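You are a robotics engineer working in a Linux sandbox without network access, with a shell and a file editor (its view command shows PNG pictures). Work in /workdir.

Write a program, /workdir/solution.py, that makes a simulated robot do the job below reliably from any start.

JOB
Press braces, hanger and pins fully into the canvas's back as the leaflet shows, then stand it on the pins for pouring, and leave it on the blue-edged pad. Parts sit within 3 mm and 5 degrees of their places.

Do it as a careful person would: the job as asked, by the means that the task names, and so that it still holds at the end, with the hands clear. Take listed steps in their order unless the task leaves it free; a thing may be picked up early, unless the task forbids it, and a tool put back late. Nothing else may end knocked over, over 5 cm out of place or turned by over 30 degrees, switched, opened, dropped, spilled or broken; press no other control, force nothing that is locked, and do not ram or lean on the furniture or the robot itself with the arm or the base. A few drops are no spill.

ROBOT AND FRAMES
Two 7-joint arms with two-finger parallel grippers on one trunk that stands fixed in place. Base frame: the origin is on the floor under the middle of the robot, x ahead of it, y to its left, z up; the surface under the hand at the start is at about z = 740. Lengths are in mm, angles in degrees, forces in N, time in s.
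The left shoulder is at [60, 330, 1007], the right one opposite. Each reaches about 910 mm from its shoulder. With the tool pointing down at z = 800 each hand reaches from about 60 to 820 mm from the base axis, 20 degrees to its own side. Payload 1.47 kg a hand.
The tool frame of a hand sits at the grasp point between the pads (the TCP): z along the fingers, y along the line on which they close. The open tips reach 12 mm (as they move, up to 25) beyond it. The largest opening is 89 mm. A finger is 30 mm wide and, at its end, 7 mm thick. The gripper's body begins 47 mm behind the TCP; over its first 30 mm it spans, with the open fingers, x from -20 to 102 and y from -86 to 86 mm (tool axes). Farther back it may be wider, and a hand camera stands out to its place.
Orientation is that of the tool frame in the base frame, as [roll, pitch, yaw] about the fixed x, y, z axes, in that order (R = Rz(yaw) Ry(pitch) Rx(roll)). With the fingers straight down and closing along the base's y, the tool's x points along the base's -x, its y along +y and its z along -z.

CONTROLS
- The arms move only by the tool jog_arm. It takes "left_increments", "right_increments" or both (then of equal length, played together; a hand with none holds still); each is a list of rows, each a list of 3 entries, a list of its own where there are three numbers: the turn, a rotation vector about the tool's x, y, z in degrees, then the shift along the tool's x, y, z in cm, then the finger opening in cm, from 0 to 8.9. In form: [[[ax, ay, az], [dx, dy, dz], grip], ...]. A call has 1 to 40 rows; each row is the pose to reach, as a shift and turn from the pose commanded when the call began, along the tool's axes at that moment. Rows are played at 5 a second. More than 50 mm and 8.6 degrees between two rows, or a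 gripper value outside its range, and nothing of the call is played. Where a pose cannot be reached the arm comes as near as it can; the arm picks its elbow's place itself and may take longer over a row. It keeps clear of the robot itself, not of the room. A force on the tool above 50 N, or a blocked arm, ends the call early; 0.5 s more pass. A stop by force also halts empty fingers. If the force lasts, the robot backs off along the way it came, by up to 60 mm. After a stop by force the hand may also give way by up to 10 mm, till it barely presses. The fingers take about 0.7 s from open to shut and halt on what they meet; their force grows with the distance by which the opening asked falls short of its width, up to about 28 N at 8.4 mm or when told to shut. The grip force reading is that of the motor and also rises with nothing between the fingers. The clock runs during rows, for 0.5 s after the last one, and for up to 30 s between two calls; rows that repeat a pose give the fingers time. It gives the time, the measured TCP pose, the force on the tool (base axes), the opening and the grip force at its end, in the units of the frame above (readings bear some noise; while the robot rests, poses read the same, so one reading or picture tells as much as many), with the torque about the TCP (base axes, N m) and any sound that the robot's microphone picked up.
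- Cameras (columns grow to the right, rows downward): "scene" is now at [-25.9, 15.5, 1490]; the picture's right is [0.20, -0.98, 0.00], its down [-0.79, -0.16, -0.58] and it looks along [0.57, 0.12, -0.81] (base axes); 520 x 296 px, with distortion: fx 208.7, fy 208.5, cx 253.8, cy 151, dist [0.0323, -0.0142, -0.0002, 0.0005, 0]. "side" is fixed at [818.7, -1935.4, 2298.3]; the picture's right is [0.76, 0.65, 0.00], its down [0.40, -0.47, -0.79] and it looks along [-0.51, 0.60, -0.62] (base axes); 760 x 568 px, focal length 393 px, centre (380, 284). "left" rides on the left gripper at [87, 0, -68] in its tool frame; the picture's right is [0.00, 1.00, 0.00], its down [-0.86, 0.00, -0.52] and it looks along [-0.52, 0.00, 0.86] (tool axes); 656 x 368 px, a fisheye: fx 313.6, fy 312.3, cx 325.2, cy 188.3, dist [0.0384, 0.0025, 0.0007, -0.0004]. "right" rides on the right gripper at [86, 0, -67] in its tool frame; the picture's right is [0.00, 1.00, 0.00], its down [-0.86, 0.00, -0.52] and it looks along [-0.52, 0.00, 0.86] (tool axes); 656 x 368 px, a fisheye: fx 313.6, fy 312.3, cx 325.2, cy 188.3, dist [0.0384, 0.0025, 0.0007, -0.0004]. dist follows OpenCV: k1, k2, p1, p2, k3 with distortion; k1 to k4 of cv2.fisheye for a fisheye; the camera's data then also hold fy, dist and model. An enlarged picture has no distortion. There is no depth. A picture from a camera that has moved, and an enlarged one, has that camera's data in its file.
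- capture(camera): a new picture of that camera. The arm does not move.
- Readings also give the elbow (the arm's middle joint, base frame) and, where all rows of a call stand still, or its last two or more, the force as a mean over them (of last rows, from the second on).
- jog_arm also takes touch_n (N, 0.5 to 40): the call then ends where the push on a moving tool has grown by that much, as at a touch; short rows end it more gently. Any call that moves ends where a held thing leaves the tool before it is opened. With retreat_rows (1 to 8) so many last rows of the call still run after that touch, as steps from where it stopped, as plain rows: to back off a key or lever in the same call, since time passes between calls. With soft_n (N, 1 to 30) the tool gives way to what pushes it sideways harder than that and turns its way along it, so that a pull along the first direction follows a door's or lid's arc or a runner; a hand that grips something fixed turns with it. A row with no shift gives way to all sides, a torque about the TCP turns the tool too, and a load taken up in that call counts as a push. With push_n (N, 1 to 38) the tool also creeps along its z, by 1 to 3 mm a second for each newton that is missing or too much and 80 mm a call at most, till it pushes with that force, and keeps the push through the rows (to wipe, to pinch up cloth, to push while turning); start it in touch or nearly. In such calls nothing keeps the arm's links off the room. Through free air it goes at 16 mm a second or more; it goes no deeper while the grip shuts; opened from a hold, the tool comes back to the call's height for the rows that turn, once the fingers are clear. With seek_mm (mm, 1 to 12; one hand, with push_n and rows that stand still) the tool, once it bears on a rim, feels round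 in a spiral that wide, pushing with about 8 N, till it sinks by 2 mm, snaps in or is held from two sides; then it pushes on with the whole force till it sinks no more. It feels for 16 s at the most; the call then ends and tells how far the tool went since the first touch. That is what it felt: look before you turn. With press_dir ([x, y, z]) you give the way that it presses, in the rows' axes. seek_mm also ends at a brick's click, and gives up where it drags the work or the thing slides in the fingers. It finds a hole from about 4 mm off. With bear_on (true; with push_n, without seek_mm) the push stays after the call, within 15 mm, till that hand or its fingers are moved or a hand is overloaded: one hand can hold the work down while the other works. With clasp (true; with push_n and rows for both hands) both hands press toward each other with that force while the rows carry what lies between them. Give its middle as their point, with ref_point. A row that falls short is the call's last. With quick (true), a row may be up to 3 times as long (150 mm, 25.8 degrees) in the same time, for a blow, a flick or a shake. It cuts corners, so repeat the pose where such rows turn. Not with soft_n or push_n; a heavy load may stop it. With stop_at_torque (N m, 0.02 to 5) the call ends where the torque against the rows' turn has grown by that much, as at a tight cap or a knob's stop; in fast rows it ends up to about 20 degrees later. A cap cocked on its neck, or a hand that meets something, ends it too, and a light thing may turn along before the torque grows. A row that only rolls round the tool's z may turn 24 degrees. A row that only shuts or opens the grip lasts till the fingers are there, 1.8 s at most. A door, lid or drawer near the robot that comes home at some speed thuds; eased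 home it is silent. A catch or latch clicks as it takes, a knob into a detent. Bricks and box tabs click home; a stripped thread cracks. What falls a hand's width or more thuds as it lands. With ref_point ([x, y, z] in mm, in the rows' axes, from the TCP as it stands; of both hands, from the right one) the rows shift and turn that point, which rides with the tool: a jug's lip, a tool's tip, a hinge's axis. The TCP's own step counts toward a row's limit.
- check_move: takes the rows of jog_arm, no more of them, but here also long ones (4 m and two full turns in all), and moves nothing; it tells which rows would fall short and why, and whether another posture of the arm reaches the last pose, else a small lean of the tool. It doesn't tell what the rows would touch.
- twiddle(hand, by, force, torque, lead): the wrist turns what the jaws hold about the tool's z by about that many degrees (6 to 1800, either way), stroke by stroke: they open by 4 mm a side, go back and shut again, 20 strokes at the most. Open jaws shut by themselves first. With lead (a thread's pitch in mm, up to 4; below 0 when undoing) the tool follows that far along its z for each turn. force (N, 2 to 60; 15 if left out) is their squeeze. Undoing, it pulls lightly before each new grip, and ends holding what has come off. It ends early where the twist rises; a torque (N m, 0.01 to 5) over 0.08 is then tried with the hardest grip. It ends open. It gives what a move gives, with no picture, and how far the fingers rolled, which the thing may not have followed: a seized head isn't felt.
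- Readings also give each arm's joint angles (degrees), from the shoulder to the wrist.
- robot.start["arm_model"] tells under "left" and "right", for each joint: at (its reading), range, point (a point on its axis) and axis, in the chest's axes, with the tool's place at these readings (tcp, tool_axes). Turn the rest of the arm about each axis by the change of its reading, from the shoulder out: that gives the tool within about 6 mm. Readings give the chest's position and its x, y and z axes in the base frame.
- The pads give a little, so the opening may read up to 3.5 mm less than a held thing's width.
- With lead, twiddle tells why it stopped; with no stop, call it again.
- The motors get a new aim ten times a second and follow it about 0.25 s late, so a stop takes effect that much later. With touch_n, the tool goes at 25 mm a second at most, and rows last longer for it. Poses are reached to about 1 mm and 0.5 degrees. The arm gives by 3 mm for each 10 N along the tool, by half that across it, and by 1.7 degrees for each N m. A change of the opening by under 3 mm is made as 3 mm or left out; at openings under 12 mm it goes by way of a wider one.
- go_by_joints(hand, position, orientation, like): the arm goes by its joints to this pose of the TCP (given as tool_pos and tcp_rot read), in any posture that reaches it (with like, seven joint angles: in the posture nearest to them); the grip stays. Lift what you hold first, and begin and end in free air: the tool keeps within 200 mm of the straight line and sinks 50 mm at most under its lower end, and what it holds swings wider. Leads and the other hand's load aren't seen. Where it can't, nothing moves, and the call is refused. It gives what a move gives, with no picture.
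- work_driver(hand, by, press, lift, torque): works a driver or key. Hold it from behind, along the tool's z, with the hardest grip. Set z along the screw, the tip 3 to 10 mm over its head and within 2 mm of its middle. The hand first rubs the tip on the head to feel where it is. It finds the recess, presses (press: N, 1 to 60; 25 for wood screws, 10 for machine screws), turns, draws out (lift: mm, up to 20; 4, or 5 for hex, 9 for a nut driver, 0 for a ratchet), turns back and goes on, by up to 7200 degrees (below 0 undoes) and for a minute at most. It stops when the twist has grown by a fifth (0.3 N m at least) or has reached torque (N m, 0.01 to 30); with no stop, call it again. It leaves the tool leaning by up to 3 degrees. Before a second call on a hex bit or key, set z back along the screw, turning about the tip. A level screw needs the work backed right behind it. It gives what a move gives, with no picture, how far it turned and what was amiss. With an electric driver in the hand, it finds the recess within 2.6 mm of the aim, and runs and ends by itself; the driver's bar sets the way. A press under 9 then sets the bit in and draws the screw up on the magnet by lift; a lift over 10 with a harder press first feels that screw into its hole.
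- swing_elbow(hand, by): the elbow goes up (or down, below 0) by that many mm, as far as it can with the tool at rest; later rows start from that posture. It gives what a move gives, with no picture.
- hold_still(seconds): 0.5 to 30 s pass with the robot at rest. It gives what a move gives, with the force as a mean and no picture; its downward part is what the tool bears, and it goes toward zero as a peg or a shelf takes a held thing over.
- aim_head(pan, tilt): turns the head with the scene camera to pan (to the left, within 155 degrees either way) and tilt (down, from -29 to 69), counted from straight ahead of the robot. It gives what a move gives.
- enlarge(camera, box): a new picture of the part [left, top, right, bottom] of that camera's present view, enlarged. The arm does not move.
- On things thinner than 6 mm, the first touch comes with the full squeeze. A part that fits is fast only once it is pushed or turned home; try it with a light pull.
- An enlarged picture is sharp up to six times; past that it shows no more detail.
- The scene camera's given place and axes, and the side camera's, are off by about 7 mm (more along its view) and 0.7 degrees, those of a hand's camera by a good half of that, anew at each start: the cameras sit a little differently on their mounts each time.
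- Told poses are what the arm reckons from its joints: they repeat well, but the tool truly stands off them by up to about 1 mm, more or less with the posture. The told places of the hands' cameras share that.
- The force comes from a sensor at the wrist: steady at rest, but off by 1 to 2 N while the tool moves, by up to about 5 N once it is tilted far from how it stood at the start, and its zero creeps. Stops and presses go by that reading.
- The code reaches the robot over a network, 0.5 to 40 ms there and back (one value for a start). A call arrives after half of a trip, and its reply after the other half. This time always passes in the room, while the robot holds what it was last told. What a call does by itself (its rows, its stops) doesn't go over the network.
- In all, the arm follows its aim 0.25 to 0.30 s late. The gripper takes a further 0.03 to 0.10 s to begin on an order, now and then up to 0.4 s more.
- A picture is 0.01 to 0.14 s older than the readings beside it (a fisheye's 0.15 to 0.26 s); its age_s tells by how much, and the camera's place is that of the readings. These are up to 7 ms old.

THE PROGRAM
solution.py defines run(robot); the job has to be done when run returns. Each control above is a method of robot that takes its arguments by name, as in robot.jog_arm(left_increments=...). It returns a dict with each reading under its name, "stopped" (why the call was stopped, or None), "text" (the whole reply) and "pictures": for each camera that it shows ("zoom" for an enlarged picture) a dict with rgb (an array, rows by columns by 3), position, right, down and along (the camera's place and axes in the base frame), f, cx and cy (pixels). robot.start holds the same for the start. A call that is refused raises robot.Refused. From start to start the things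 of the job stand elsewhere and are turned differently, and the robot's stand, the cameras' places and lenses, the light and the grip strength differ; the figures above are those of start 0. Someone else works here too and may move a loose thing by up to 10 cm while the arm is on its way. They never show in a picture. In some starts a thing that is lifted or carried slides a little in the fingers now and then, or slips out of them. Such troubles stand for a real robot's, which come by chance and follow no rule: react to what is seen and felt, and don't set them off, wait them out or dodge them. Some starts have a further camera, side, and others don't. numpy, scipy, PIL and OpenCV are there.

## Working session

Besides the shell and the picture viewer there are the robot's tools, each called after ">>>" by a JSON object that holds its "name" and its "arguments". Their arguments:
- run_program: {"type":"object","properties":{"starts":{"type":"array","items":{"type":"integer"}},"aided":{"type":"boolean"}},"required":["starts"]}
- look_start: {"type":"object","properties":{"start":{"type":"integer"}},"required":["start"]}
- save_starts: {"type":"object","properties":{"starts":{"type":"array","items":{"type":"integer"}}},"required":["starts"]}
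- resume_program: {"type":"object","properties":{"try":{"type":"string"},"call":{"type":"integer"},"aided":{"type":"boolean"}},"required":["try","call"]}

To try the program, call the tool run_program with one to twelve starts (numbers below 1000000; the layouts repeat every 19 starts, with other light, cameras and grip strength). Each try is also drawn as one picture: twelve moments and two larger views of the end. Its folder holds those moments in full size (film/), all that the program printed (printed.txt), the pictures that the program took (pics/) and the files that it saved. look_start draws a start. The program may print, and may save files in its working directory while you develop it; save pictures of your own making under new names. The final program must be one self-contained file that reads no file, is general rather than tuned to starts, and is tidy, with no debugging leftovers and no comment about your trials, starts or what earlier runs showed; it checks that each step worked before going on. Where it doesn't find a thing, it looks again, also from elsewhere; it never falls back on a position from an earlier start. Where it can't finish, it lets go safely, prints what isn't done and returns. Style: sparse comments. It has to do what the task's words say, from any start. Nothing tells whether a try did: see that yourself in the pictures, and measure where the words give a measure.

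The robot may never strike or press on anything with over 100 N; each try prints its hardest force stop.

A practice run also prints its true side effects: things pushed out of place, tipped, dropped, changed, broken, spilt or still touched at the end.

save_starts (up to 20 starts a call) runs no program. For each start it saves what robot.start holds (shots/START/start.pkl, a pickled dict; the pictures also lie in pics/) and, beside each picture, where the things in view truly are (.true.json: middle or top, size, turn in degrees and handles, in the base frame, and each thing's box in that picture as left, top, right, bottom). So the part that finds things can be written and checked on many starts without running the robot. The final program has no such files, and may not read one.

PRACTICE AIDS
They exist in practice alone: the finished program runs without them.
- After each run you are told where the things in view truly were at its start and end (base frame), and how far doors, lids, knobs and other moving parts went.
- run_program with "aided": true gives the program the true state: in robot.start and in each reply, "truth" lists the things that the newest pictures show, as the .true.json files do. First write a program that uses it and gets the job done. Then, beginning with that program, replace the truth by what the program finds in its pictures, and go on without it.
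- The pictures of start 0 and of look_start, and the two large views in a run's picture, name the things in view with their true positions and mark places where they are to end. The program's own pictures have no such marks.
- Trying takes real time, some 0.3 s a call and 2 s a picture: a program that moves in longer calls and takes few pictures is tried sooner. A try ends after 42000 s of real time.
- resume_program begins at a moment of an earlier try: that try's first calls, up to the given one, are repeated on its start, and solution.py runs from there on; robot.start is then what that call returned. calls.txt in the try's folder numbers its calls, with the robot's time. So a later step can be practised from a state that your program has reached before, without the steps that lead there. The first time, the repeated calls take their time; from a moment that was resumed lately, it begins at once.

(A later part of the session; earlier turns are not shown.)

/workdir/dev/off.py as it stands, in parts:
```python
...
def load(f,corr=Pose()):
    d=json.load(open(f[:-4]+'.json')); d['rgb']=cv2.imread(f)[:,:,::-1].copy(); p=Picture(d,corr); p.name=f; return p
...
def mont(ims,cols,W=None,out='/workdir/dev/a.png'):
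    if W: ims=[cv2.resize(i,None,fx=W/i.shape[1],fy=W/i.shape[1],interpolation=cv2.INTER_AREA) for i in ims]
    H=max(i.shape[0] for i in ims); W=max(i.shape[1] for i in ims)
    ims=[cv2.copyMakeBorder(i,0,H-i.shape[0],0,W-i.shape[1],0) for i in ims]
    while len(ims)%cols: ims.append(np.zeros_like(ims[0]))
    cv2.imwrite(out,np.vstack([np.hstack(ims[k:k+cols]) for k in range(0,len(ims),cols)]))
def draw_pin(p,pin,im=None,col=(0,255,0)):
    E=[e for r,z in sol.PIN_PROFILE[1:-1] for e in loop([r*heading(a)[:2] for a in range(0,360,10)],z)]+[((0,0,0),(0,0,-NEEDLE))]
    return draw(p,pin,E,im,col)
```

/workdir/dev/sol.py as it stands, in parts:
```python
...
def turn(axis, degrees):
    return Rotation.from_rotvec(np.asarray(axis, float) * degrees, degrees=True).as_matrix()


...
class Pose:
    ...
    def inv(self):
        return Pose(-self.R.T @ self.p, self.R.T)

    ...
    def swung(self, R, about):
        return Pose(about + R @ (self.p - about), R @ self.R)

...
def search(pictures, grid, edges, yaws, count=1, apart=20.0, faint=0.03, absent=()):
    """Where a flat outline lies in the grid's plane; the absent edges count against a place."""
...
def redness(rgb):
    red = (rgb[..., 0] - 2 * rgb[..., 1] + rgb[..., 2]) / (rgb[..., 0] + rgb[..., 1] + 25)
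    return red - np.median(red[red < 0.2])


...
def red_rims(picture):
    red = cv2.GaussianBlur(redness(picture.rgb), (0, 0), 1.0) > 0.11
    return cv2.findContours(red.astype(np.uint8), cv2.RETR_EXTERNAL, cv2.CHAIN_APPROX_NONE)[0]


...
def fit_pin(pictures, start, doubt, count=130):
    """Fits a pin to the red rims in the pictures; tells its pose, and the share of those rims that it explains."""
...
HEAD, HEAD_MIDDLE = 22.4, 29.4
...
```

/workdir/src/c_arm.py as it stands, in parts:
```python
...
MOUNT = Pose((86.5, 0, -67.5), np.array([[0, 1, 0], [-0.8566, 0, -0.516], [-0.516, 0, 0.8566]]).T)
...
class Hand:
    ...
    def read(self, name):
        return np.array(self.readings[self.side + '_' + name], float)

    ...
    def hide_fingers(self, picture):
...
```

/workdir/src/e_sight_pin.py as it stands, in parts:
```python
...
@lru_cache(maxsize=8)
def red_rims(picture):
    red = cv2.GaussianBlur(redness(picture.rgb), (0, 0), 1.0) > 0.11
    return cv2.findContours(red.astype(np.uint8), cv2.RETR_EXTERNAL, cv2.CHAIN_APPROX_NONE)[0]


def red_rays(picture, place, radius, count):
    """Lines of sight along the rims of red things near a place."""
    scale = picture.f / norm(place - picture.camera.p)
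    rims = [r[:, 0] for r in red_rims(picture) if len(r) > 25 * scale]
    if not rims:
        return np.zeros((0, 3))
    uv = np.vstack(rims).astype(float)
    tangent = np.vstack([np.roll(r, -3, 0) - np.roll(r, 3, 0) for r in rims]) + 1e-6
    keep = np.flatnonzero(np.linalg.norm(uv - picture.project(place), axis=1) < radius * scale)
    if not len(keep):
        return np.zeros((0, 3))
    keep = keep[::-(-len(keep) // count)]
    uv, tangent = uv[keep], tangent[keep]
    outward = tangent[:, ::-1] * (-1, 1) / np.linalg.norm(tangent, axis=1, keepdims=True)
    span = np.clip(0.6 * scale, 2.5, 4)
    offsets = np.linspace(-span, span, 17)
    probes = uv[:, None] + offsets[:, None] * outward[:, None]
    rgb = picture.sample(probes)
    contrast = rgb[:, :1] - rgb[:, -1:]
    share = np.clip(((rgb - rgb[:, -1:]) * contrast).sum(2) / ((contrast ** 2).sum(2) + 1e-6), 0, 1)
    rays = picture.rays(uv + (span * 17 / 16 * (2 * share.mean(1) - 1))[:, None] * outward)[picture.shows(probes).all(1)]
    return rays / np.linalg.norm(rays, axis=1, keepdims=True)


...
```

```bash
cd /workdir && cat src/h_brace.py src/i_hanger.py src/j_pins.py
```

```text
def brace_in_view(brace):
    """The edges of a brace's end, and of its sides near that end."""
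    a, b, _ = brace.half - 0.15
    return [((a, -b, 0), (a, b, 0))] * 4 + [((a, y, 0), (a - 150, y, 0)) for y in (b, -b)]


def pick_brace(bench, brace):
    """Picks the brace up and brings it over its seat; tells its pose in the hand, and the seat."""
    hand, gap = bench.left, 2 * brace.half[1]
    lying = bench.see_brace(brace)
    grip = pinch(np.array([brace.half[0] - 70, 0, -8.0]), tool_axes(0), gap, 0)
    ways, ends = [], []
    for start in (lying, lying @ flat(0, 0, 0, 180)):
        for seat in (brace.seat, brace.seat @ flat(0, 0, 0, 180)):
            goal = bench.canvas @ seat
            high = max(start.p[2], BACK + 12) + 22
            near = flat(goal.p[0], start.p[1], high, start.yaw)
            over = flat(*goal.p[:2], high, goal.yaw)
            path = [start.moved(45 * Z), start, flat(*start.p[:2], high, start.yaw), near]
            ways.append([pose @ grip for pose in path + [near.toward(over, k / 5) for k in range(1, 6)] + [goal]])
            ends.append((start, seat))
    k = bench.use(hand).begin(ways, gap=gap + 14)
    (start, seat), way = ends[k], ways[k]
    hand.grip(gap + 14)
    picture = hand.look(start([(brace.half[0] + 15, 0, 0), (brace.half[0] - 130, 0, 0)]), 25)
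    seen, share = fit_outline([picture], start, brace_in_view(brace), (4, 2, 1), (4, 3, 3, 0.01, 0.5, 1), 2)
    dbg('pick', start, seen, share)  #DBG
    if share < 0.6:
        raise Trouble('the %s is not where it was' % brace.name)
    hand.go((seen @ grip).moved(14 * Z))
    if hand.feel(seen @ grip) > 3:
        raise Trouble('the fingers met something over the %s' % brace.name)
    if abs(hand.grip(0) - gap) > 3:
        raise Trouble('the %s was missed' % brace.name)
    held = hand.pose.inv() @ seen
    del bench.things[brace.name]
    hand.go(*way[2:-1], speed=120, spin=30)
    return held, seat


def aim_brace(bench, hand, brace, held, seat):
    """Looks at the held brace and the pocket under its end together; tells its pose in the hand."""
    for attempt in range(2):
        goal = bench.canvas @ seat
        hand.go(goal @ Pose((brace.half[0] + 5 - hand.mount.p[0], 0, 62), tool_axes(0)))
        picture = hand.look(goal([(brace.half[0] + 30, 0, 0), (0, 0, 0)]), 25)
        if abs(hand.gap - 2 * brace.half[1]) > 3:
            raise Trouble('the %s slipped out of the fingers' % brace.name)
        seen, share = refit([picture], hand.pose @ held, brace_in_view(brace), [(x, 0, 0) for x in (0, -6, 6)],
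                            (3, 1.5, 0.8), (5, 1, 1, 0.01, 1, 0.5), 2)
        dbg('held', hand.pose.inv() @ seen, share)  #DBG
        if share < 0.6:
            raise Trouble('the %s has shifted in the fingers' % brace.name)
        held = hand.pose.inv() @ seen
        picture.hide(seen(corners(brace.half + (2, 2, 1)) - Z * brace.half[2]))
        if bench.check_canvas(picture):
            return held
        bench.see_canvas(hand)
    raise Trouble('the pockets for the %s were not found' % brace.name)


def lay_brace(bench, brace):
    hand = bench.left
    held, seat = pick_brace(bench, brace)

    def height():
        return (hand.pose @ held).p[2] - BACK

    for _ in range(5):
        held = aim_brace(bench, hand, brace, held, seat)
        goal = bench.canvas @ seat @ held.inv()
        hand.go(goal.moved(15 * Z))
        hand.settle(goal.moved(15 * Z), 2)
        hand.feel(goal.moved(2 * Z), 4)
        dbg('lay', height(), hand.read('torque'))  #DBG
        if height() > 3.5:
            wiggle(hand, bench.canvas.p, 5, 2.2, 1.1)
            dbg('wiggled', height(), hand.read('torque'))  #DBG
        if height() < 4.5:
            hand.push(8, [hand.pose] * 5)
            hand.push(1, [hand.pose] * 4)
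            hand.grip(2 * brace.half[1] + 14)
            return hand.go(hand.pose.moved(35 * Z))
        hand.go(hand.pose.moved(20 * Z), speed=50)
    raise Trouble('the %s did not go into its pockets' % brace.name)


def fit_brace(bench, brace):
    bench.see_canvas(bench.left)
    lay_brace(bench, brace)
    bench.see_canvas(bench.left)
    reach = brace.half[0] - 25
    for x in (28 * (brace is LONG), reach, -reach):
        snapped, proud = press(bench, brace.seat((x, 0, 0)), brace.name)
        if snapped:
            return bench.put_fitted(brace.name, brace.seat @ Pose(-Z * brace.half[2]), brace.half)
    raise Trouble('the %s did not snap home' % brace.name)


HANGER_SEAT = flat(0, HANGER_HOLES[0, 1], HANGER[2], 180)
LENGTH, WIDTH = 2 * HANGER[:2]


def see_hanger(bench):
    """Finds the hanger where it lies on its side; tells the pose of the side that is up."""
    bench.things.pop('loose hanger', None)
    for hand, area, pictures in bench.see_small_parts():
        for guess in find_hangers(pictures, area)[:2]:
            hand.visit(guess.p, 170, off=6)
            picture = hand.look(guess.p, 55)
            _, side = search([picture], Grid(Pose(guess.p), 50, 0.6), SIDE_EDGES, range(0, 360, 3), absent=NOT_HANGER)[0]
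            side, share = fit_outline([picture], side, SIDE_EDGES + PRONG_EDGES, (1.5, 0.8), (2, 2, 0.01, 0.01, 0.01, 4), 1)
            dbg('hanger', guess, side, share, true(bench.robot, 'sawtooth hanger'))  #DBG
            if share > 0.55:
                bench.things['loose hanger'] = Box(side @ Pose((0, 8, -6)), np.array([24.5, 8, 6]))
                return side
    raise Trouble('the hanger was not found')


def end_grip(azimuth, lean, roll, offset):
    """A grip on the two ends of the lying hanger, in the frame of its upper side."""
    rise = 1.2 + (15 - abs(offset)) * np.sin(np.radians(abs(lean))) + 0.55 * abs(roll)
    R = tool_axes(azimuth, lean) @ turn(X, roll)
    return pinch(np.array([0, 4, rise - WIDTH]), R, LENGTH, 0) @ Pose((offset, 0, 0))


def take_hanger(bench, hand, side, grip):
    """Grips the hanger by its ends, starting from above the grip; tells its pose in the hand."""
    hand.grip(LENGTH + 11)
    picture = hand.look(side((0, 4, -6)), 40)
    seen, share = fit_outline([picture], side, SIDE_EDGES + PRONG_EDGES, (2, 1), (2, 2, 0.01, 0.01, 0.01, 4), 1)
    dbg('take hanger', seen, share)  #DBG
    if share < 0.4:
        raise Trouble('the hanger is not where it was')
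    pose = side @ grip
    hand.go(pose.moved(16 * Z))
    if hand.feel(pose, 5) > 2.5:
        raise Trouble('the fingers met something over the hanger')
    if abs(hand.grip(0, slowly=True) - LENGTH) > 3.5:
        raise Trouble('the hanger was missed')
    del bench.things['loose hanger']
    held = hand.pose.inv() @ side @ ON_SIDE
    held.p[1] = 0
    hand.go(hand.pose.moved(40 * Z), speed=100)
    return held


def pick_hanger(bench):
    """Takes the hanger in the upright right hand; tells its pose there."""
    hand = bench.right
    side = see_hanger(bench)
    grips = [(end_grip(azimuth, 0, 0, offset), abs(offset) / 8) for azimuth in (90, -90) for offset in (0, 8, -8)]
    grip = grips[bench.use(hand).begin([[(side @ g).moved(40 * Z), side @ g] for g, _ in grips], [c for _, c in grips],
                                       gap=LENGTH + 11, skip=['loose hanger'])][0]
    return take_hanger(bench, hand, side, grip)


def held_hanger(hand, held):
    """Looks at the hanger in the left hand; tells its pose there."""
    picture, pose = hand.look(hand.pose(held.p), 34), hand.pose @ held
    a, b, c = HANGER - 0.1
    x = a * np.sign(held.R[0, 0])
    end = [(x, b, 0), (x, b, -c), (x, -b, -c), (x, -b, 0)]
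    seen, share = refit([picture], pose, rectangle(a, b) + list(zip(end, end[1:])), [(x, 0, 0) for x in (0, 3, -3, 6, -6)],
                        (2, 1, 0.5), (3, 0.5, 2, 0.5, 3, 0.5), 0.8)
    dbg('held hanger', hand.pose.inv() @ seen, share)  #DBG
    if share < 0.6 or not hand.holding:
        raise Trouble('the hanger has slipped in the fingers')
    return hand.pose.inv() @ seen @ flat(0, 0, 0, 180 * (toothed(picture, seen) < -0.1))


def toothed(picture, hanger):
    """Above zero if the teeth are on the side that the hanger's y points to."""
    x = np.arange(-11.4, 11.5, 0.2)
    wave = np.exp(2j * np.pi * x / 5.7)
    swings = []
    for side in (1, -1):
        points = np.stack(np.broadcast_arrays(x, side * np.array([[4.6], [5.0], [5.4]]), 0), -1)
        rgb = np.log(picture.sample(picture.project(hanger(points))) + 12).mean(0)
        swings.append(norm(np.abs(wave @ (rgb - rgb.mean(0)))) / len(x))
    dbg('teeth', swings)  #DBG
    return swings[0] - swings[1]


def hand_over(bench, held):
    """The left hand takes the hanger from the right one, from behind; tells its pose in the left hand."""
    left, right = bench.left, bench.right
    grip = pinch(np.array([6.0, 0, 0]), tool_axes(180), WIDTH, 6.5)
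    for roll, yaw in [(r, y) for y in (0, 25, -25, 50, -50) for r in (45, 60, 30)]:
        hanger = Pose(bench.canvas.p + 75 * Z, turn(Z, 180 + yaw) @ turn(X, roll))
        give, take = hanger @ held.inv(), hanger @ grip
        ways = [[pose @ Pose(-Z * back) for back in (90, 0)] for pose in (give, take)]
        plans = [hand.plan([way], gap=70, fingers=True) for hand, way in zip((right, left), ways)]
        if all(plans):
            break
    else:
        raise Trouble('the hands cannot meet')
    dbg('hand over', roll, yaw, plans)  #DBG
    right.travel(ways[0][0], plans[0][1])
    left.travel(ways[1][0], plans[1][1])
    left.grip(WIDTH + 14)
    right.go(give)
    if not right.holding:
        raise Trouble('the hanger slipped out of the fingers')
    hanger, pictures = right.pose @ held, []
    for back in (60, 25):
        left.go(hanger @ grip @ Pose(-Z * back))
        pictures.append(left.look(hanger.p, 34))
    sides = [((-20, y, 0), (20, y, 0)) for y in (HANGER[1], -HANGER[1])]
    seen, share = refit(pictures, hanger, sides, [(0, y, 0) for y in (0, 3, -3)], (2, 1, 0.5), (0.01, 3, 1, 0.01, 0.01, 1), 0.8)
    teeth = sum(toothed(picture, seen) for picture in pictures)
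    dbg('offered', hanger, seen, share, true(bench.robot, 'sawtooth hanger'))  #DBG
    if share < 0.45:
        raise Trouble('the hanger has shifted in the fingers')
    left.go(seen @ grip @ Pose(-Z * 14))
    if left.feel(seen @ grip, 4) > 2.5 or abs(left.grip(0, slowly=True) - WIDTH) > 3:
        raise Trouble('the hanger was not handed over')
    held = left.pose.inv() @ seen @ flat(0, 0, 0, 180 * (teeth < 0))
    right.grip(LENGTH + 14)
    right.go(right.pose @ Pose(-Z * 90), speed=100)
    return held


def lay_hanger(bench):
    hand = bench.left
    held = hand_over(bench, pick_hanger(bench))
    bench.use(hand)

    def height():
        return (hand.pose @ held).p[2] - BACK - HANGER[2]

    for _ in range(5):
        held = held_hanger(hand, held)
        goal = bench.canvas @ HANGER_SEAT @ held.inv()
        hand.begin([[goal @ Pose((-35, 0, -45)), goal]], skip=['canvas'])
        if not bench.check_holes(hand.look(bench.canvas(HANGER_HOLES), 70), HANGER_HOLES):
            bench.see_canvas(hand)
            continue
        held = held_hanger(hand, held)
        goal = bench.canvas @ HANGER_SEAT @ held.inv()
        hand.go(goal.moved(12 * Z))
        hand.settle(goal.moved(12 * Z), 2)
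        hand.feel(goal.moved(1.5 * Z), 4)
        dbg('lay', height(), hand.force)  #DBG
        if height() > 4:
            wiggle(hand, bench.canvas(HANGER_SEAT.p), 4, 2.2, 1.5)
            dbg('wiggled', height(), hand.force)  #DBG
        if height() < 4:
            hand.push(8, [hand.pose] * 6, soft_n=1)
            dbg('pushed', height(), hand.force, hand.snaps)  #DBG
            hand.grip(WIDTH + 14)
            return hand.go(hand.pose.moved(35 * Z))
        hand.go(hand.pose.moved(25 * Z), speed=50)
    raise Trouble('the hanger did not go into its holes')


def fit_hanger(bench):
    lay_hanger(bench)
    for x in (0, 19, -19):
        snapped, proud = press(bench, HANGER_SEAT((x, 0, 0)), 'hanger')
        if snapped:
            return bench.put_fitted('hanger', HANGER_SEAT @ Pose(-Z * HANGER[2] / 2), (24.5, 6, 4))
    raise Trouble('the hanger did not snap home')


HEAD, HEAD_MIDDLE = 22.4, 29.4


def head_grips(pin):
    """Pinches on a pin's head from which it can be set upright: (pose in the pin's frame, width, cost)."""
    down = -pin.R[2]
    if down[2] < -0.85:
        rolls = [(a, 0) for a in range(0, 360, 20)]
    else:
        rolls = [(bearing(down) + a, abs(a) / 6) for a in (0, 8, -8, 16, -16)]
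    return [(pinch(Z * HEAD_MIDDLE, tool_axes(roll, slant), HEAD, depth) @ Pose((-ahead, 0, 0)), HEAD, cost + extra + (slant < 60))
            for roll, cost in rolls for slant in (65, 55) for ahead, depth, extra in ((6, 7, 0), (9, 5.5, 1.5))]


def any_grips(pin):
    """Grips that are good enough to lay a pin elsewhere: across its head, or from its head to its point."""
    toward, length = bearing(pin.R[:, 2]), PIN_HEIGHT + NEEDLE
    kinds = [(a + b, HEAD_MIDDLE, HEAD, depth, 10, abs(b) / 10 + (7 - depth) / 3)
             for a in (0, 180) for b in (0, 18, -18) for depth in (7, 4)]
    if abs(pin.R[2, 2]) < 0.17:
        kinds += [(a + b, PIN_HEIGHT - length / 2, length, 7, 8, 2 + abs(b) / 4) for a in (90, -90) for b in (0, 8, -8)]
    grips = []
    for azimuth, middle, width, depth, reach, cost in kinds:
        for lean, offset in ((0, 0), (0, 1), (0, -1), (20, 0.8), (-20, -0.8)):
            pose = pinch(pin(Z * middle), tool_axes(toward + azimuth, lean), width, depth) @ Pose((offset * reach, 0, 0))
            grips.append((pin.inv() @ pose, width, cost + abs(offset) / 2 + abs(lean) / 10))
    return grips


def approach_pin(bench, hand, grips_of):
    """Brings the hand over the loose pin that is easiest to grip; tells its number, the grip and its width."""
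    options = [(k, grip, width, cost + crowding)
               for k, pin in enumerate(bench.pins) for grip, width, cost in grips_of(pin)
               for crowding in [cramped(bench, pin @ grip, width + 9, 'loose pin %d' % k)] if crowding < 20]
    options = sorted(options, key=lambda option: option[3])
    for batch in (options[:25], options[25:200]):
        ways = [[(bench.pins[k] @ grip).moved(z * Z) for z in (70, 0)] for k, grip, _, _ in batch]
        found = batch and hand.plan(ways, [option[3] for option in batch], HEAD + 9)
        if found:
            bench.use(hand).travel(ways[found[0]][0], found[1])
            return batch[found[0]][:3]
    return None


def take_pin(bench, hand, number, grip, width):
    """Grips a pin, starting from well above the grip, and lifts it; tells where it lay and its pose in the hand."""
    pin, pictures = bench.pins[number], []
    hand.grip(width + 9)
    for height in (70, 30):
        hand.go((pin @ grip).moved(height * Z))
        pictures.append(hand.look(pin_middle(pin), 36))
    seen, share = fit_pin(pictures, pin, (4, 4, 4, 6, 6, 0.01))
    dbg('take pin', pin_middle(pin), pin_middle(seen), pin.apart(seen), share, 'width', width, pin @ grip)  #DBG
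    if share < 0.3 or norm(pin_middle(seen) - pin_middle(pin)) > 12:
        raise Trouble('the pin is not where it was')
    pose = seen @ grip
    pose = pose.moved(Z * max(0, TABLE + 1 - lowest_finger(pose, width)))
    hand.go(pose.moved(22 * Z))
    hand.settle(pose.moved(22 * Z), 1)
    if hand.feel(pose, 4) > 2.5:
        raise Trouble('the fingers met something over the pin')
    if abs(hand.grip(0, slowly=True) - width) > 4:
        raise Trouble('the pin was missed')
    del bench.things['loose pin %d' % number]
    held = hand.pose.inv() @ seen
    hand.go(hand.pose.moved(50 * Z), speed=60)
    return seen, held


def pick_pin(bench):
    """Takes a pin in the right hand so that it can be set upright; tells its pose there."""
    for _ in range(4):
        hand = next((hand for hand, _, _ in bench.see_small_parts() if bench.pins), None)
        if not hand:
            raise Trouble('no loose pin was found')
        choice = approach_pin(bench, bench.right, head_grips)
        if choice:
            take_pin(bench, bench.right, *choice)
            held = choice[1].inv()
            return held @ flat(0, 0, 0, bearing(held.R[1]) + 90)
        choice = approach_pin(bench, hand, any_grips)
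        if not choice:
            break
        pin, held = take_pin(bench, hand, *choice)
        put_aside(bench, hand, pin_middle(held), pin(Z * HEAD_MIDDLE)[2] - pin_middle(pin)[2] - HEAD / 2)
    raise Trouble('no pin could be picked up')


def held_pin(hand, held):
    """Looks at the pin in the hand; tells its pose there."""
    picture = hand.look(hand.pose(pin_middle(held)), 30)
    starts = [hand.pose @ held.swung(turn(Y, a), held(Z * HEAD_MIDDLE)) for a in (0, 12, -12)]
    seen, share = max((fit_pin([picture], s, (4, 0.7, 4, 1.5, 8, 0.01), 200) for s in starts), key=lambda fit: fit[1])
    dbg('held pin', held, hand.pose.inv() @ seen, share, hand.gap)  #DBG
    if share < 0.5 or not hand.holding:
        raise Trouble('the pin has slipped in the fingers')
    return hand.pose.inv() @ seen


def hole_ways(bench, hole, held):
    """Ways to bring a held pin home, each from where the camera sees the hole."""
    seats = [flat(*bench.canvas(hole), a) for a in range(0, 360, 15)]
    return [[seat @ Pose((-60, 0, NEEDLE + 32)) @ held.inv(), seat @ held.inv()] for seat in seats]


def lay_pin(bench, hole):
    hand, held = bench.right, pick_pin(bench)

    def height():
        return (hand.pose @ held).p[2] - BACK

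    for _ in range(5):
        held = held_pin(hand, held)
        hand.begin(hole_ways(bench, hole, held))
        picture = hand.look(bench.canvas(hole), 90)
        held = held_pin(hand, held)
        picture.hide((hand.pose @ held)(corners((14, 14, 18)) + Z * PIN_HEIGHT / 2))
        if not bench.check_holes(picture, [hole]):
            bench.see_canvas(hand)
            continue
        goal = flat(*bench.canvas(hole), (hand.pose @ held).yaw) @ held.inv()
        hand.go(goal.moved((NEEDLE + 25) * Z), goal.moved((NEEDLE + 4) * Z), speed=80)
        hand.settle(goal.moved((NEEDLE + 4) * Z), 2)
        hand.feel(goal.moved(2.5 * Z), 3)
        dbg('lay', height(), hand.force, goal.inv() @ hand.pose)  #DBG
        if height() > 5:
            wiggle(hand, bench.canvas(hole), 2, 1.8)
            dbg('wiggled', height(), hand.force)  #DBG
        held = held_pin(hand, held)
        dbg('in', height(), (hand.pose @ held)(-Z * NEEDLE) - bench.canvas(hole))  #DBG
        if height() < 5:
            hand.grip(HEAD + 12, slowly=True)
            return hand.go(hand.pose.moved(45 * Z), speed=80)
        hand.go(hand.pose.moved(30 * Z), speed=50)
    raise Trouble('the pin did not go into its hole')


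def fit_pin_home(bench, number):
    hole, name = PIN_HOLES[number], 'pin %d' % number
    lay_pin(bench, hole)
    bench.put_fitted(name, Pose(hole + Z * PIN_HEIGHT / 2), (HEAD / 2, HEAD / 2, PIN_HEIGHT / 2))
    snapped, proud = press(bench, hole + Z * PIN_HEIGHT, name)
    if not snapped:
        del bench.fitted[name], bench.things[name]
        raise Trouble('the pin did not snap home')
```

```bash
cd /workdir && cat dev/trace.py dev/build.py dev/x.sh dev/l.sh dev/exp_pin.py dev/off.py dev/m.py; ls runs/022_start10 runs/022_start10/pics | tail -40; dev/l.sh 022 | tail -30
```

```text
import time as _time, pickle as _pickle
np.set_printoptions(suppress=True, linewidth=200, precision=2)
_LOG=[]
def dbg(*a):
    s=' '.join(('%.2f'%x if isinstance(x,(float,np.floating)) else str(x)) for x in a)
    with open('log.txt','a') as f: f.write(s+'\n')
class Traced:
    def __init__(s,r): s.r=r; s.start=r.start; s.Refused=r.Refused; s.n=0; s.truth=r.start.get('truth'); s.fix()
    def fix(s):
        pics=s.start.get('pictures') or {}
        if 'left' in pics and 'right' in pics and s.start.get('clock',0)<1: return
        s.start=dict(s.start); s.start.update(s.r.hold_still(seconds=0.5))
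        s.start['pictures']={k:s.r.capture(camera=k)['pictures'][k] for k in('left','right')}
        s.n=globals().get('RESUMED',0)+3
    def __getattr__(s,name):
        def f(**k):
            try: r=getattr(s.r,name)(**k)
            except s.Refused as e:
                dbg('   REFUSED',name,str(e)[:200]); raise
            s.n+=1
            if r.get('truth'): s.truth=r['truth']
            if name in('jog_arm','go_by_joints'):
                side=k.get('hand') or ('left' if 'left_increments' in k else 'right')
                o={a:b for a,b in k.items() if a not in('left_increments','right_increments','hand','position','orientation','like')}
                extra=[l for l in r['text'].split('\n') if not l.startswith(('left_','right_','clock','chest','head pan','left joints','right joints'))]
                dbg('  #%d %.0fs %s %s'%(s.n,r['clock'],name[:3],side[0]),r[side+'_tool_pos'],r[side+'_tcp_rot'],'F',r[side+'_force'],'g',r[side+'_finger_gap'],'q',np.round(r[side+'_joint angles']).astype(int).tolist(),o or '',r['stopped'] or '',' | '.join(extra)[:300])
            elif name in('enlarge','capture'):
                dbg('  #%d pic'%s.n,k)
                for p in r['pictures'].values(): cv2.imwrite('p%04d.jpg'%s.n,np.asarray(p['rgb'])[:,:,::-1],[1,93]) if False else None
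            return r
        return f
def true(robot,name):
    return [{k:t[k] for k in('centre','top','yaw','tilt') if k in t} for t in robot.truth or [] if t['name']==name]
def state(b):
    _pickle.dump(dict(pad=b.pad,canvas=b.canvas,things=b.things,fitted=b.fitted,err=b.scene_error,l=b.left.correction,r=b.right.correction),open('state.pkl','wb')) if False else None
    P=lambda p:'Pose(%s,%s)'%(p.p.tolist(),p.R.tolist())
    B=lambda d:'{'+','.join('%r:Box(%s,np.array(%s))'%(k,P(v.pose),list(map(float,v.half))) for k,v in d.items())+'}'
    with open('state%d.py'%b.robot.n,'w') as f:
        f.write('RESUMED=%d\n'%b.robot.n); f.write('def restore(b):\n b.pad=%s\n b.things.update(%s)\n b.fitted.update(%s)\n b.put_canvas(%s)\n b.scene_error=np.array(%s)\n b.left.correction=%s\n b.right.correction=%s\n for h in (b.left,b.right): h.opening=0 if h.read("gripper_force")>5 else min(h.gap,OPEN)\n'%(P(b.pad),B(b.things),B(b.fitted),P(b.canvas),b.scene_error.tolist(),P(b.left.correction),P(b.right.correction)))
    dbg('STATE',b.robot.n)
"""build.py [experiment file] -> solution.py ; 'final' strips #DBG lines"""
import sys, glob, re
arg=sys.argv[1] if len(sys.argv)>1 else None
src=''.join(open(f).read() for f in sorted(glob.glob('/workdir/src/*.py')))
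if arg=='final':
    src=''.join(l for l in src.splitlines(True) if not l.rstrip().endswith('#DBG'))
    src=re.sub(r'\n{4,}','\n\n\n',src).rstrip()+'\n'
else:
    src+=open('/workdir/dev/trace.py').read()
    if arg: src+=open(arg).read()
    src+='\n_run=run\ndef run(robot):\n    _run(Traced(robot))\n'
open('/workdir/solution.py','w').write(src); open('/workdir/dev/sol.py','w').write(src)
compile(src,'solution.py','exec')
#!/bin/bash
# x.sh statefile expfile
cd /workdir; cat "$@" > dev/exp_tmp.py; python3 dev/build.py dev/exp_tmp.py
#!/bin/bash
# l.sh run-folder : non-move log lines;  l.sh folder pattern : matching move lines
d=$(ls -d /workdir/runs/$1*); for x in $d; do echo "== $x"; if [ -z "$2" ]; then grep -v '^  #' $x/log.txt | cut -c1-220; else grep -E "$2" $x/log.txt | sed 's/, .press_dir[^}]*//' | cut -c1-260; fi; done
def run(robot):
    b=Bench(robot); restore(b)
    for k in (3,2,0,1):
        fit_pin_home(b,k); state(b)
    b.see_canvas(b.left); dbg(true(robot,'red push pin'),true(robot,'pouring canvas'))
    state(b)
import sys, glob, json, time
sys.path.insert(0,'/workdir/dev')
import sol
from sol import *
sol.dbg=lambda *a: print(*a)
def load(f,corr=Pose()):
    d=json.load(open(f[:-4]+'.json')); d['rgb']=cv2.imread(f)[:,:,::-1].copy(); p=Picture(d,corr); p.name=f; return p
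def truth(n):
    out={}
    for f in sorted(glob.glob('/workdir/shots/%d/pics/*.true.json'%(n%19))):
        for t in json.load(open(f))['things']:
            c=t.get('centre',t.get('top'))
            l=out.setdefault(t['name'],[])
            if not any(np.allclose(c,o[0]) for o in l): l.append((np.array(c),t['yaw'],t.get('tilt')))
    return out
SETS={int(d.split('start')[1]):sorted(glob.glob(d+'/pics/*zoom.png')) for d in glob.glob('/workdir/runs/00[67]_start*')}
def draw(p,pose=None,edges=(),im=None,col=(0,255,0),k=1):
    if im is None: im=cv2.resize(np.clip(p.rgb,0,255).astype(np.uint8)[:,:,::-1].copy(),None,fx=k,fy=k,interpolation=cv2.INTER_CUBIC)
    for e in edges:
        a,b=((p.project(pose(e))+0.5)*k-0.5)*16
        cv2.line(im,tuple(int(v) for v in a),tuple(int(v) for v in b),col,1,cv2.LINE_AA,4)
    return im
def mont(ims,cols,W=None,out='/workdir/dev/a.png'):
    if W: ims=[cv2.resize(i,None,fx=W/i.shape[1],fy=W/i.shape[1],interpolation=cv2.INTER_AREA) for i in ims]
    H=max(i.shape[0] for i in ims); W=max(i.shape[1] for i in ims)
    ims=[cv2.copyMakeBorder(i,0,H-i.shape[0],0,W-i.shape[1],0) for i in ims]
    while len(ims)%cols: ims.append(np.zeros_like(ims[0]))
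    cv2.imwrite(out,np.vstack([np.hstack(ims[k:k+cols]) for k in range(0,len(ims),cols)]))
def draw_pin(p,pin,im=None,col=(0,255,0)):
    E=[e for r,z in sol.PIN_PROFILE[1:-1] for e in loop([r*heading(a)[:2] for a in range(0,360,10)],z)]+[((0,0,0),(0,0,-NEEDLE))]
    return draw(p,pin,E,im,col)
import sys, cv2, numpy as np
out=sys.argv[1]; cols=int(sys.argv[2]); W=int(sys.argv[3]); ims=[]
for f in sys.argv[4:]:
    rot=f.endswith(':r'); f=f[:-2] if rot else f
    im=cv2.imread(f)
    if rot: im=im[::-1,::-1].copy()
    s=W/im.shape[1]; im=cv2.resize(im,None,fx=s,fy=s,interpolation=cv2.INTER_AREA if s<1 else cv2.INTER_CUBIC)
    cv2.putText(im,f.split('/')[-1][:-4],(3,14),0,0.45,(0,255,255),1); ims.append(im)
H=max(i.shape[0] for i in ims)
ims=[cv2.copyMakeBorder(i,0,H-i.shape[0],0,W-i.shape[1],0) for i in ims]
while len(ims)%cols: ims.append(np.zeros_like(ims[0]))
cv2.imwrite(out,np.vstack([np.hstack(ims[k:k+cols]) for k in range(0,len(ims),cols)]))
runs/022_start10:
calls.txt
film
film.png
log.txt
pics
printed.txt
solution.py

runs/022_start10/pics:
366_zoom.json
366_zoom.png
368_left.json
368_left.png
369_right.json
369_right.png
377_zoom.json
377_zoom.png
383_zoom.json
383_zoom.png
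387_zoom.json
387_zoom.png
393_zoom.json
393_zoom.png
396_zoom.json
396_zoom.png
404_zoom.json
404_zoom.png
411_zoom.json
411_zoom.png
412_zoom.json
412_zoom.png
== /workdir/runs/022_start10
pin [ 822.52 -357.53  750.04] 73.86 85.50 0.92
pin [ 778.15 -423.01  749.98] -102.10 85.81 0.90
pin [ 553.12 -328.35  750.8 ] -43.02 86.61 0.95
pin [ 655.99 -481.88  750.36] 82.25 85.86 0.96
pin [ 768.45 -433.02  747.79] -177.46 94.21 0.04
pin [ 564.31 -331.65  742.94] 41.40 90.01 0.00
pin [ 820.29 -340.82  748.18] 132.23 78.42 0.03
pin [ 819.96 -366.87  748.53] -105.29 102.71 0.20
pin [ 780.26 -412.43  748.82] 78.54 97.26 0.15
take pin [ 553.12 -328.35  750.8 ] [ 553.8  -328.46  751.55] (0.8413843490515649, 1.0314747171364875) 0.97 width 22.40 <[ 563.7 -338.2  770.2] [180.   21.6 -43. ]>
held pin <[-20.6  -0.   30.1] [180. -65.   0.]> <[-18.3   0.5  28.1] [178.4 -63.1  -0.1]> 0.98 22.50
held pin <[-18.3   0.5  28.1] [178.4 -63.1  -0.1]> <[-14.2   0.5  12.7] [173.3 -87.4   5.7]> -0.08 22.50
```

```bash
cd /workdir && python3 dev/m.py dev/a.png 3 520 runs/022_start10/pics/{404,411,412}_zoom.png; tail -22 runs/022_start10/log.txt | cut -c1-250; cat runs/022_start10/printed.txt | tail -20
```

```text
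  #342 469s jog r [564.2, -338.5, 840.7] [-179.6, 21.7, -42.4] F [0.1, 0.5, -0.1] g 88.80 q [-6, 28, -1, 99, 14, 71, 29]   
  #343 470s jog r [564.3, -338.4, 840.8] [-179.6, 21.7, -42.4] F [0.2, 0.4, -0.2] g 30.80 q [-6, 28, -1, 99, 14, 71, 29]   
  #344 471s jog r [563.1, -338.2, 840.0] [-180.0, 21.4, -43.1] F [0.3, 0.5, -0.2] g 30.80 q [-5, 28, -1, 100, 14, 70, 30]   
  #346 pic {'camera': 'right', 'box': [252, 82, 383, 213]}
  #347 473s jog r [563.1, -337.5, 799.7] [179.6, 21.8, -43.2] F [0.3, 0.4, -0.5] g 30.80 q [-5, 32, -1, 101, 14, 66, 29]   
  #349 pic {'camera': 'right', 'box': [239, 129, 394, 284]}
take pin [ 553.12 -328.35  750.8 ] [ 553.8  -328.46  751.55] (0.8413843490515649, 1.0314747171364875) 0.97 width 22.40 <[ 563.7 -338.2  770.2] [180.   21.6 -43. ]>
  #350 475s jog r [564.1, -338.9, 793.8] [-179.9, 20.5, -43.0] F [0.3, 0.3, -0.4] g 30.80 q [-5, 32, -1, 102, 14, 64, 29]   
  #351 476s jog r [563.8, -337.6, 792.6] [-179.9, 20.5, -43.0] F [0.3, 0.3, -0.2] g 30.80 q [-5, 32, -1, 102, 14, 63, 29]   
  #352 477s jog r [564.4, -337.4, 771.1] [-179.9, 20.5, -43.0] F [0.3, 0.3, -0.2] g 30.80 q [-7, 34, 1, 102, 14, 61, 29] {'touch_n': 4}  
  #353 481s jog r [565.0, -337.7, 771.0] [-180.0, 20.5, -43.0] F [0.2, 0.4, -0.3] g 22.50 q [-7, 34, 1, 102, 13, 61, 29]   
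  #354 482s jog r [564.2, -338.3, 820.9] [-180.0, 20.5, -43.0] F [0.0, 0.5, -0.5] g 22.50 q [-7, 29, 1, 101, 13, 67, 30]   
  #356 pic {'camera': 'right', 'box': [245, 195, 387, 337]}
held pin <[-20.6  -0.   30.1] [180. -65.   0.]> <[-18.3   0.5  28.1] [178.4 -63.1  -0.1]> 0.98 22.50
  #357 484s jog r [564.6, -338.5, 869.8] [-180.0, 20.5, -43.0] F [0.2, 0.5, -0.6] g 22.50 q [-7, 25, 0, 99, 12, 73, 31]   
  #358 485s go_ r [563.9, -337.7, 939.9] [180.0, 20.6, -43.0] F [0.4, 0.4, -0.5] g 22.50 q [-7, 21, 0, 93, 12, 83, 33]   
  #359 487s go_ r [722.3, -193.3, 888.7] [-170.9, -21.4, -15.3] F [0.1, 0.2, -0.5] g 22.50 q [16, 30, -5, 98, 2, 29, 24]   
  #360 489s go_ r [693.7, 73.4, 940.1] [-176.7, -63.4, 27.0] F [0.2, 0.1, -0.5] g 22.50 q [42, 39, -12, 103, -6, -25, 14]   
  #361 490s jog r [691.6, 73.0, 830.6] [-176.0, -63.0, 26.4] F [0.2, 0.2, -0.7] g 22.50 q [41, 54, -12, 99, -2, -35, 14]   
  #363 pic {'camera': 'right', 'box': [187, 70, 459, 343]}
  #364 pic {'camera': 'right', 'box': [243, 195, 389, 342]}
held pin <[-18.3   0.5  28.1] [178.4 -63.1  -0.1]> <[-14.2   0.5  12.7] [173.3 -87.4   5.7]> -0.08 22.50
Traceback (most recent call last):
  File "solution.py", line 1768, in run
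    _run(Traced(robot))
    ~~~~^^^^^^^^^^^^^^^
  File "solution.py", line 1762, in run
    fit_pin_home(b,k); state(b)
    ~~~~~~~~~~~~^^^^^
  File "solution.py", line 1700, in fit_pin_home
    lay_pin(bench, hole)
    ~~~~~~~^^^^^^^^^^^^^
  File "solution.py", line 1676, in lay_pin
    held = held_pin(hand, held)
  File "solution.py", line 1656, in held_pin
    raise Trouble('the pin has slipped in the fingers')
<run_path>.Trouble: the pin has slipped in the fingers
```

View /workdir/dev/a.png

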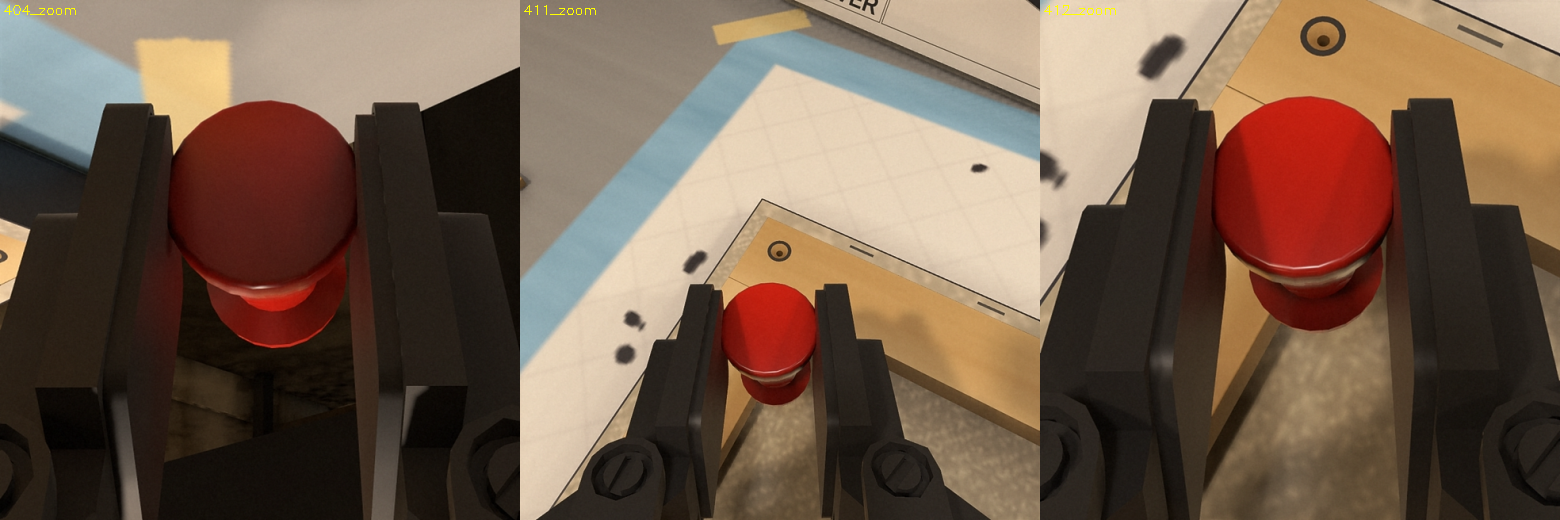

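```bash
cd /workdir && cat runs/021_start10/state320.py | cut -c1-400 | tail -5; cat > dev/t15.py <<'E'
from off import *
import re
txt=open('/workdir/runs/021_start10/state320.py').read()
corr=eval(re.search(r'b.right.correction=(.*)',txt).group(1))
ims=[]
for n in (404,412):
    p=load('/workdir/runs/022_start10/pics/%d_zoom.png'%n,corr)
    r=redness(p.rgb)
    im=np.clip(r*400+50,0,255).astype(np.uint8); im=cv2.cvtColor(im,cv2.COLOR_GRAY2BGR)
    cv2.drawContours(im,sol.red_rims(p),-1,(0,255,0),1)
    ims.append(im)
    tool=p.told@MOUNT.inv()
    held=Pose((-20.6,0,30.1),Rotation.from_euler('xyz',[180,-65,0],degrees=True).as_matrix())
    for a in (0,12,-12,24,-24):
        s=tool@held.swung(turn(Y,a),held(Z*HEAD_MIDDLE))
        seen,share=fit_pin([p],s,(4,0.7,4,1.5,8,0.01),200)
        print(n,a,tool.inv()@seen,share)
    ims.append(draw_pin(p,seen))
mont(ims,4,400)
E
cd dev && python3 t15.py
```

```text
 b.put_canvas(Pose([641.0736152193837, -48.59868845008514, 758.0002949810017],[[-0.01573307440993762, -0.9998762275231449, -1.922354426492467e-06], [0.9998762275244656, -0.015733074407925682, -1.0572814465418375e-06], [1.026906038968055e-06, -1.9387507795969344e-06, 0.9999999999975933]]))
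 b.scene_error=np.array([-2.4180736856446856, 7.368896610930783, 0.00026688754780934687])
 b.left.correction=Pose([1.3225837727455574, -4.119453392563478, -4.031298897173027],[[0.9999844719283514, -0.005538522056508397, 0.0006169891456182593], [0.005543323542227747, 0.9999520474231691, -0.008073067466476536], [-0.0005722466971720896, 0.008076362277762697, 0.9999672219158365]])
 b.right.correction=Pose([3.6487027780841665, 0.5777741510754548, -1.8427278033698784],[[0.9999977150030788, -0.001132363747943967, 0.0018132128842713274], [0.0011438686010496952, 0.9999791424225785, -0.006356593775623089], [-0.0018059770886912898, 0.006358653328111219, 0.9999781527486529]])
 for h in (b.left,b.right): h.opening=0 if h.read("gripper_force")>5 else min(h.gap,OPEN)
404 0 <[-9.4 -0.2 11.6] [-177.9  -73.1   -0.4]> 0.05738407778985468
404 12 <[-5.  -0.4 18.1] [-178.3  -54.8   -0. ]> 0.11725124672590356
404 -12 <[-9.8 -0.4  9.7] [-177.6  -78.    -0.1]> 0.07753608667655391
404 24 <[ 1.4 -0.6 18.8] [-178.1  -43.7   -0.1]> -0.1032627919137702
404 -24 <[-10.2  -0.5   8.7] [-178.2  -81.2    1.4]> 0.13232572422352595
412 0 <[-5.8  0.  17.9] [-179.5  -58.3    0.1]> -0.09863292399545763
412 12 <[-5.1  0.2 17.6] [-179.7  -58.6   -0. ]> -0.1674318789655676
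412 -12 <[-6.3 -0.4 14.4] [-179.3  -65.8    0.2]> -0.2717879658133775
412 24 <[ 1.6 -0.9 17.1] [-178.6  -48.3   -0.1]> -0.25245078049788183
412 -24 <[-11.7  -0.6   9.8] [-179.3  -83.9    0.5]> 0.03860194511239516
```

View /workdir/dev/a.png

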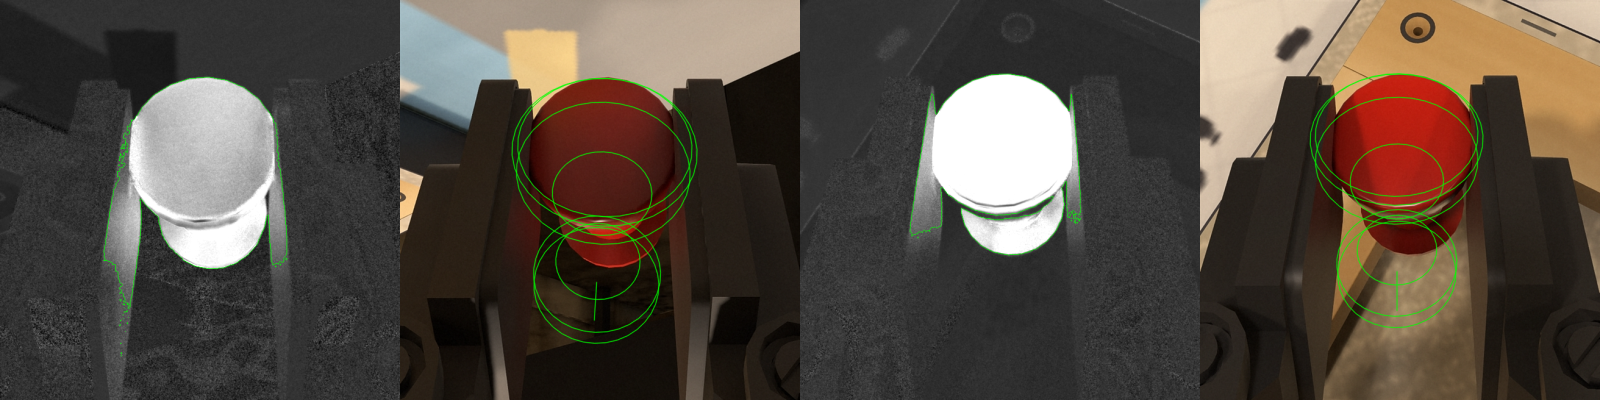

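```bash
cd /workdir && python3 - <<'E'
import re
f='src/e_sight_pin.py'; s=open(f).read()
s=s.replace('''def red_rims(picture):
    red = cv2.GaussianBlur(redness(picture.rgb), (0, 0), 1.0) > 0.11
    return cv2.findContours(red.astype(np.uint8), cv2.RETR_EXTERNAL, cv2.CHAIN_APPROX_NONE)[0]
''','''def red_rims(picture, glint):
    """The outer rims of red things, bridging glints of that many pixels."""
    red = (cv2.GaussianBlur(redness(picture.rgb), (0, 0), 1.0) > 0.11) * (picture.hidden == 0)
    red = cv2.morphologyEx(red.astype(np.uint8), cv2.MORPH_CLOSE, cv2.getStructuringElement(cv2.MORPH_ELLIPSE, (glint, glint)))
    return cv2.findContours(red, cv2.RETR_EXTERNAL, cv2.CHAIN_APPROX_NONE)[0]
''')
s=s.replace("red_rims(picture) if","red_rims(picture, 2 * int(1.2 * scale) + 1) if")
open(f,'w').write(s)
E
python3 dev/build.py dev/exp_pin.py
cat >> dev/off.py <<'E'
class FH:
    def __init__(s,p,gap,corr): s.pose=p.told@MOUNT.inv(); s.gap=gap; s.correction=corr
def hide(p,gap,corr): Hand.hide_fingers(FH(p,gap,corr),p)
E
sed -i 's/    r=redness(p.rgb)/    hide(p,22.5,corr); r=redness(p.rgb)/; s/sol.red_rims(p)/sol.red_rims(p,21)/' dev/t15.py; sed -i 's/for a in (0,12,-12,24,-24)/for a in (12,-12,0)/' dev/t15.py; cd dev; python3 t15.py
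```

```text
404 12 <[-11.6   0.4  32.6] [-179.3  -46.9    0.1]> 0.49486544880783734
404 -12 <[-11.9   1.4  23.4] [178.9 -74.6  -0.1]> -0.07479207974762656
404 0 <[-15.    1.5  26.8] [178.7 -60.6  -0.1]> 0.9110376148206303
412 12 <[-9.7  0.4 30.9] [-179.2  -45.9    0.1]> 0.48451105842752756
412 -12 <[-11.3   1.6  23.7] [178.6 -70.4  -0.3]> 0.00044832032950333476
412 0 <[-14.6   1.4  26.9] [178.8 -59.9  -0.1]> 0.8666887401954586
```

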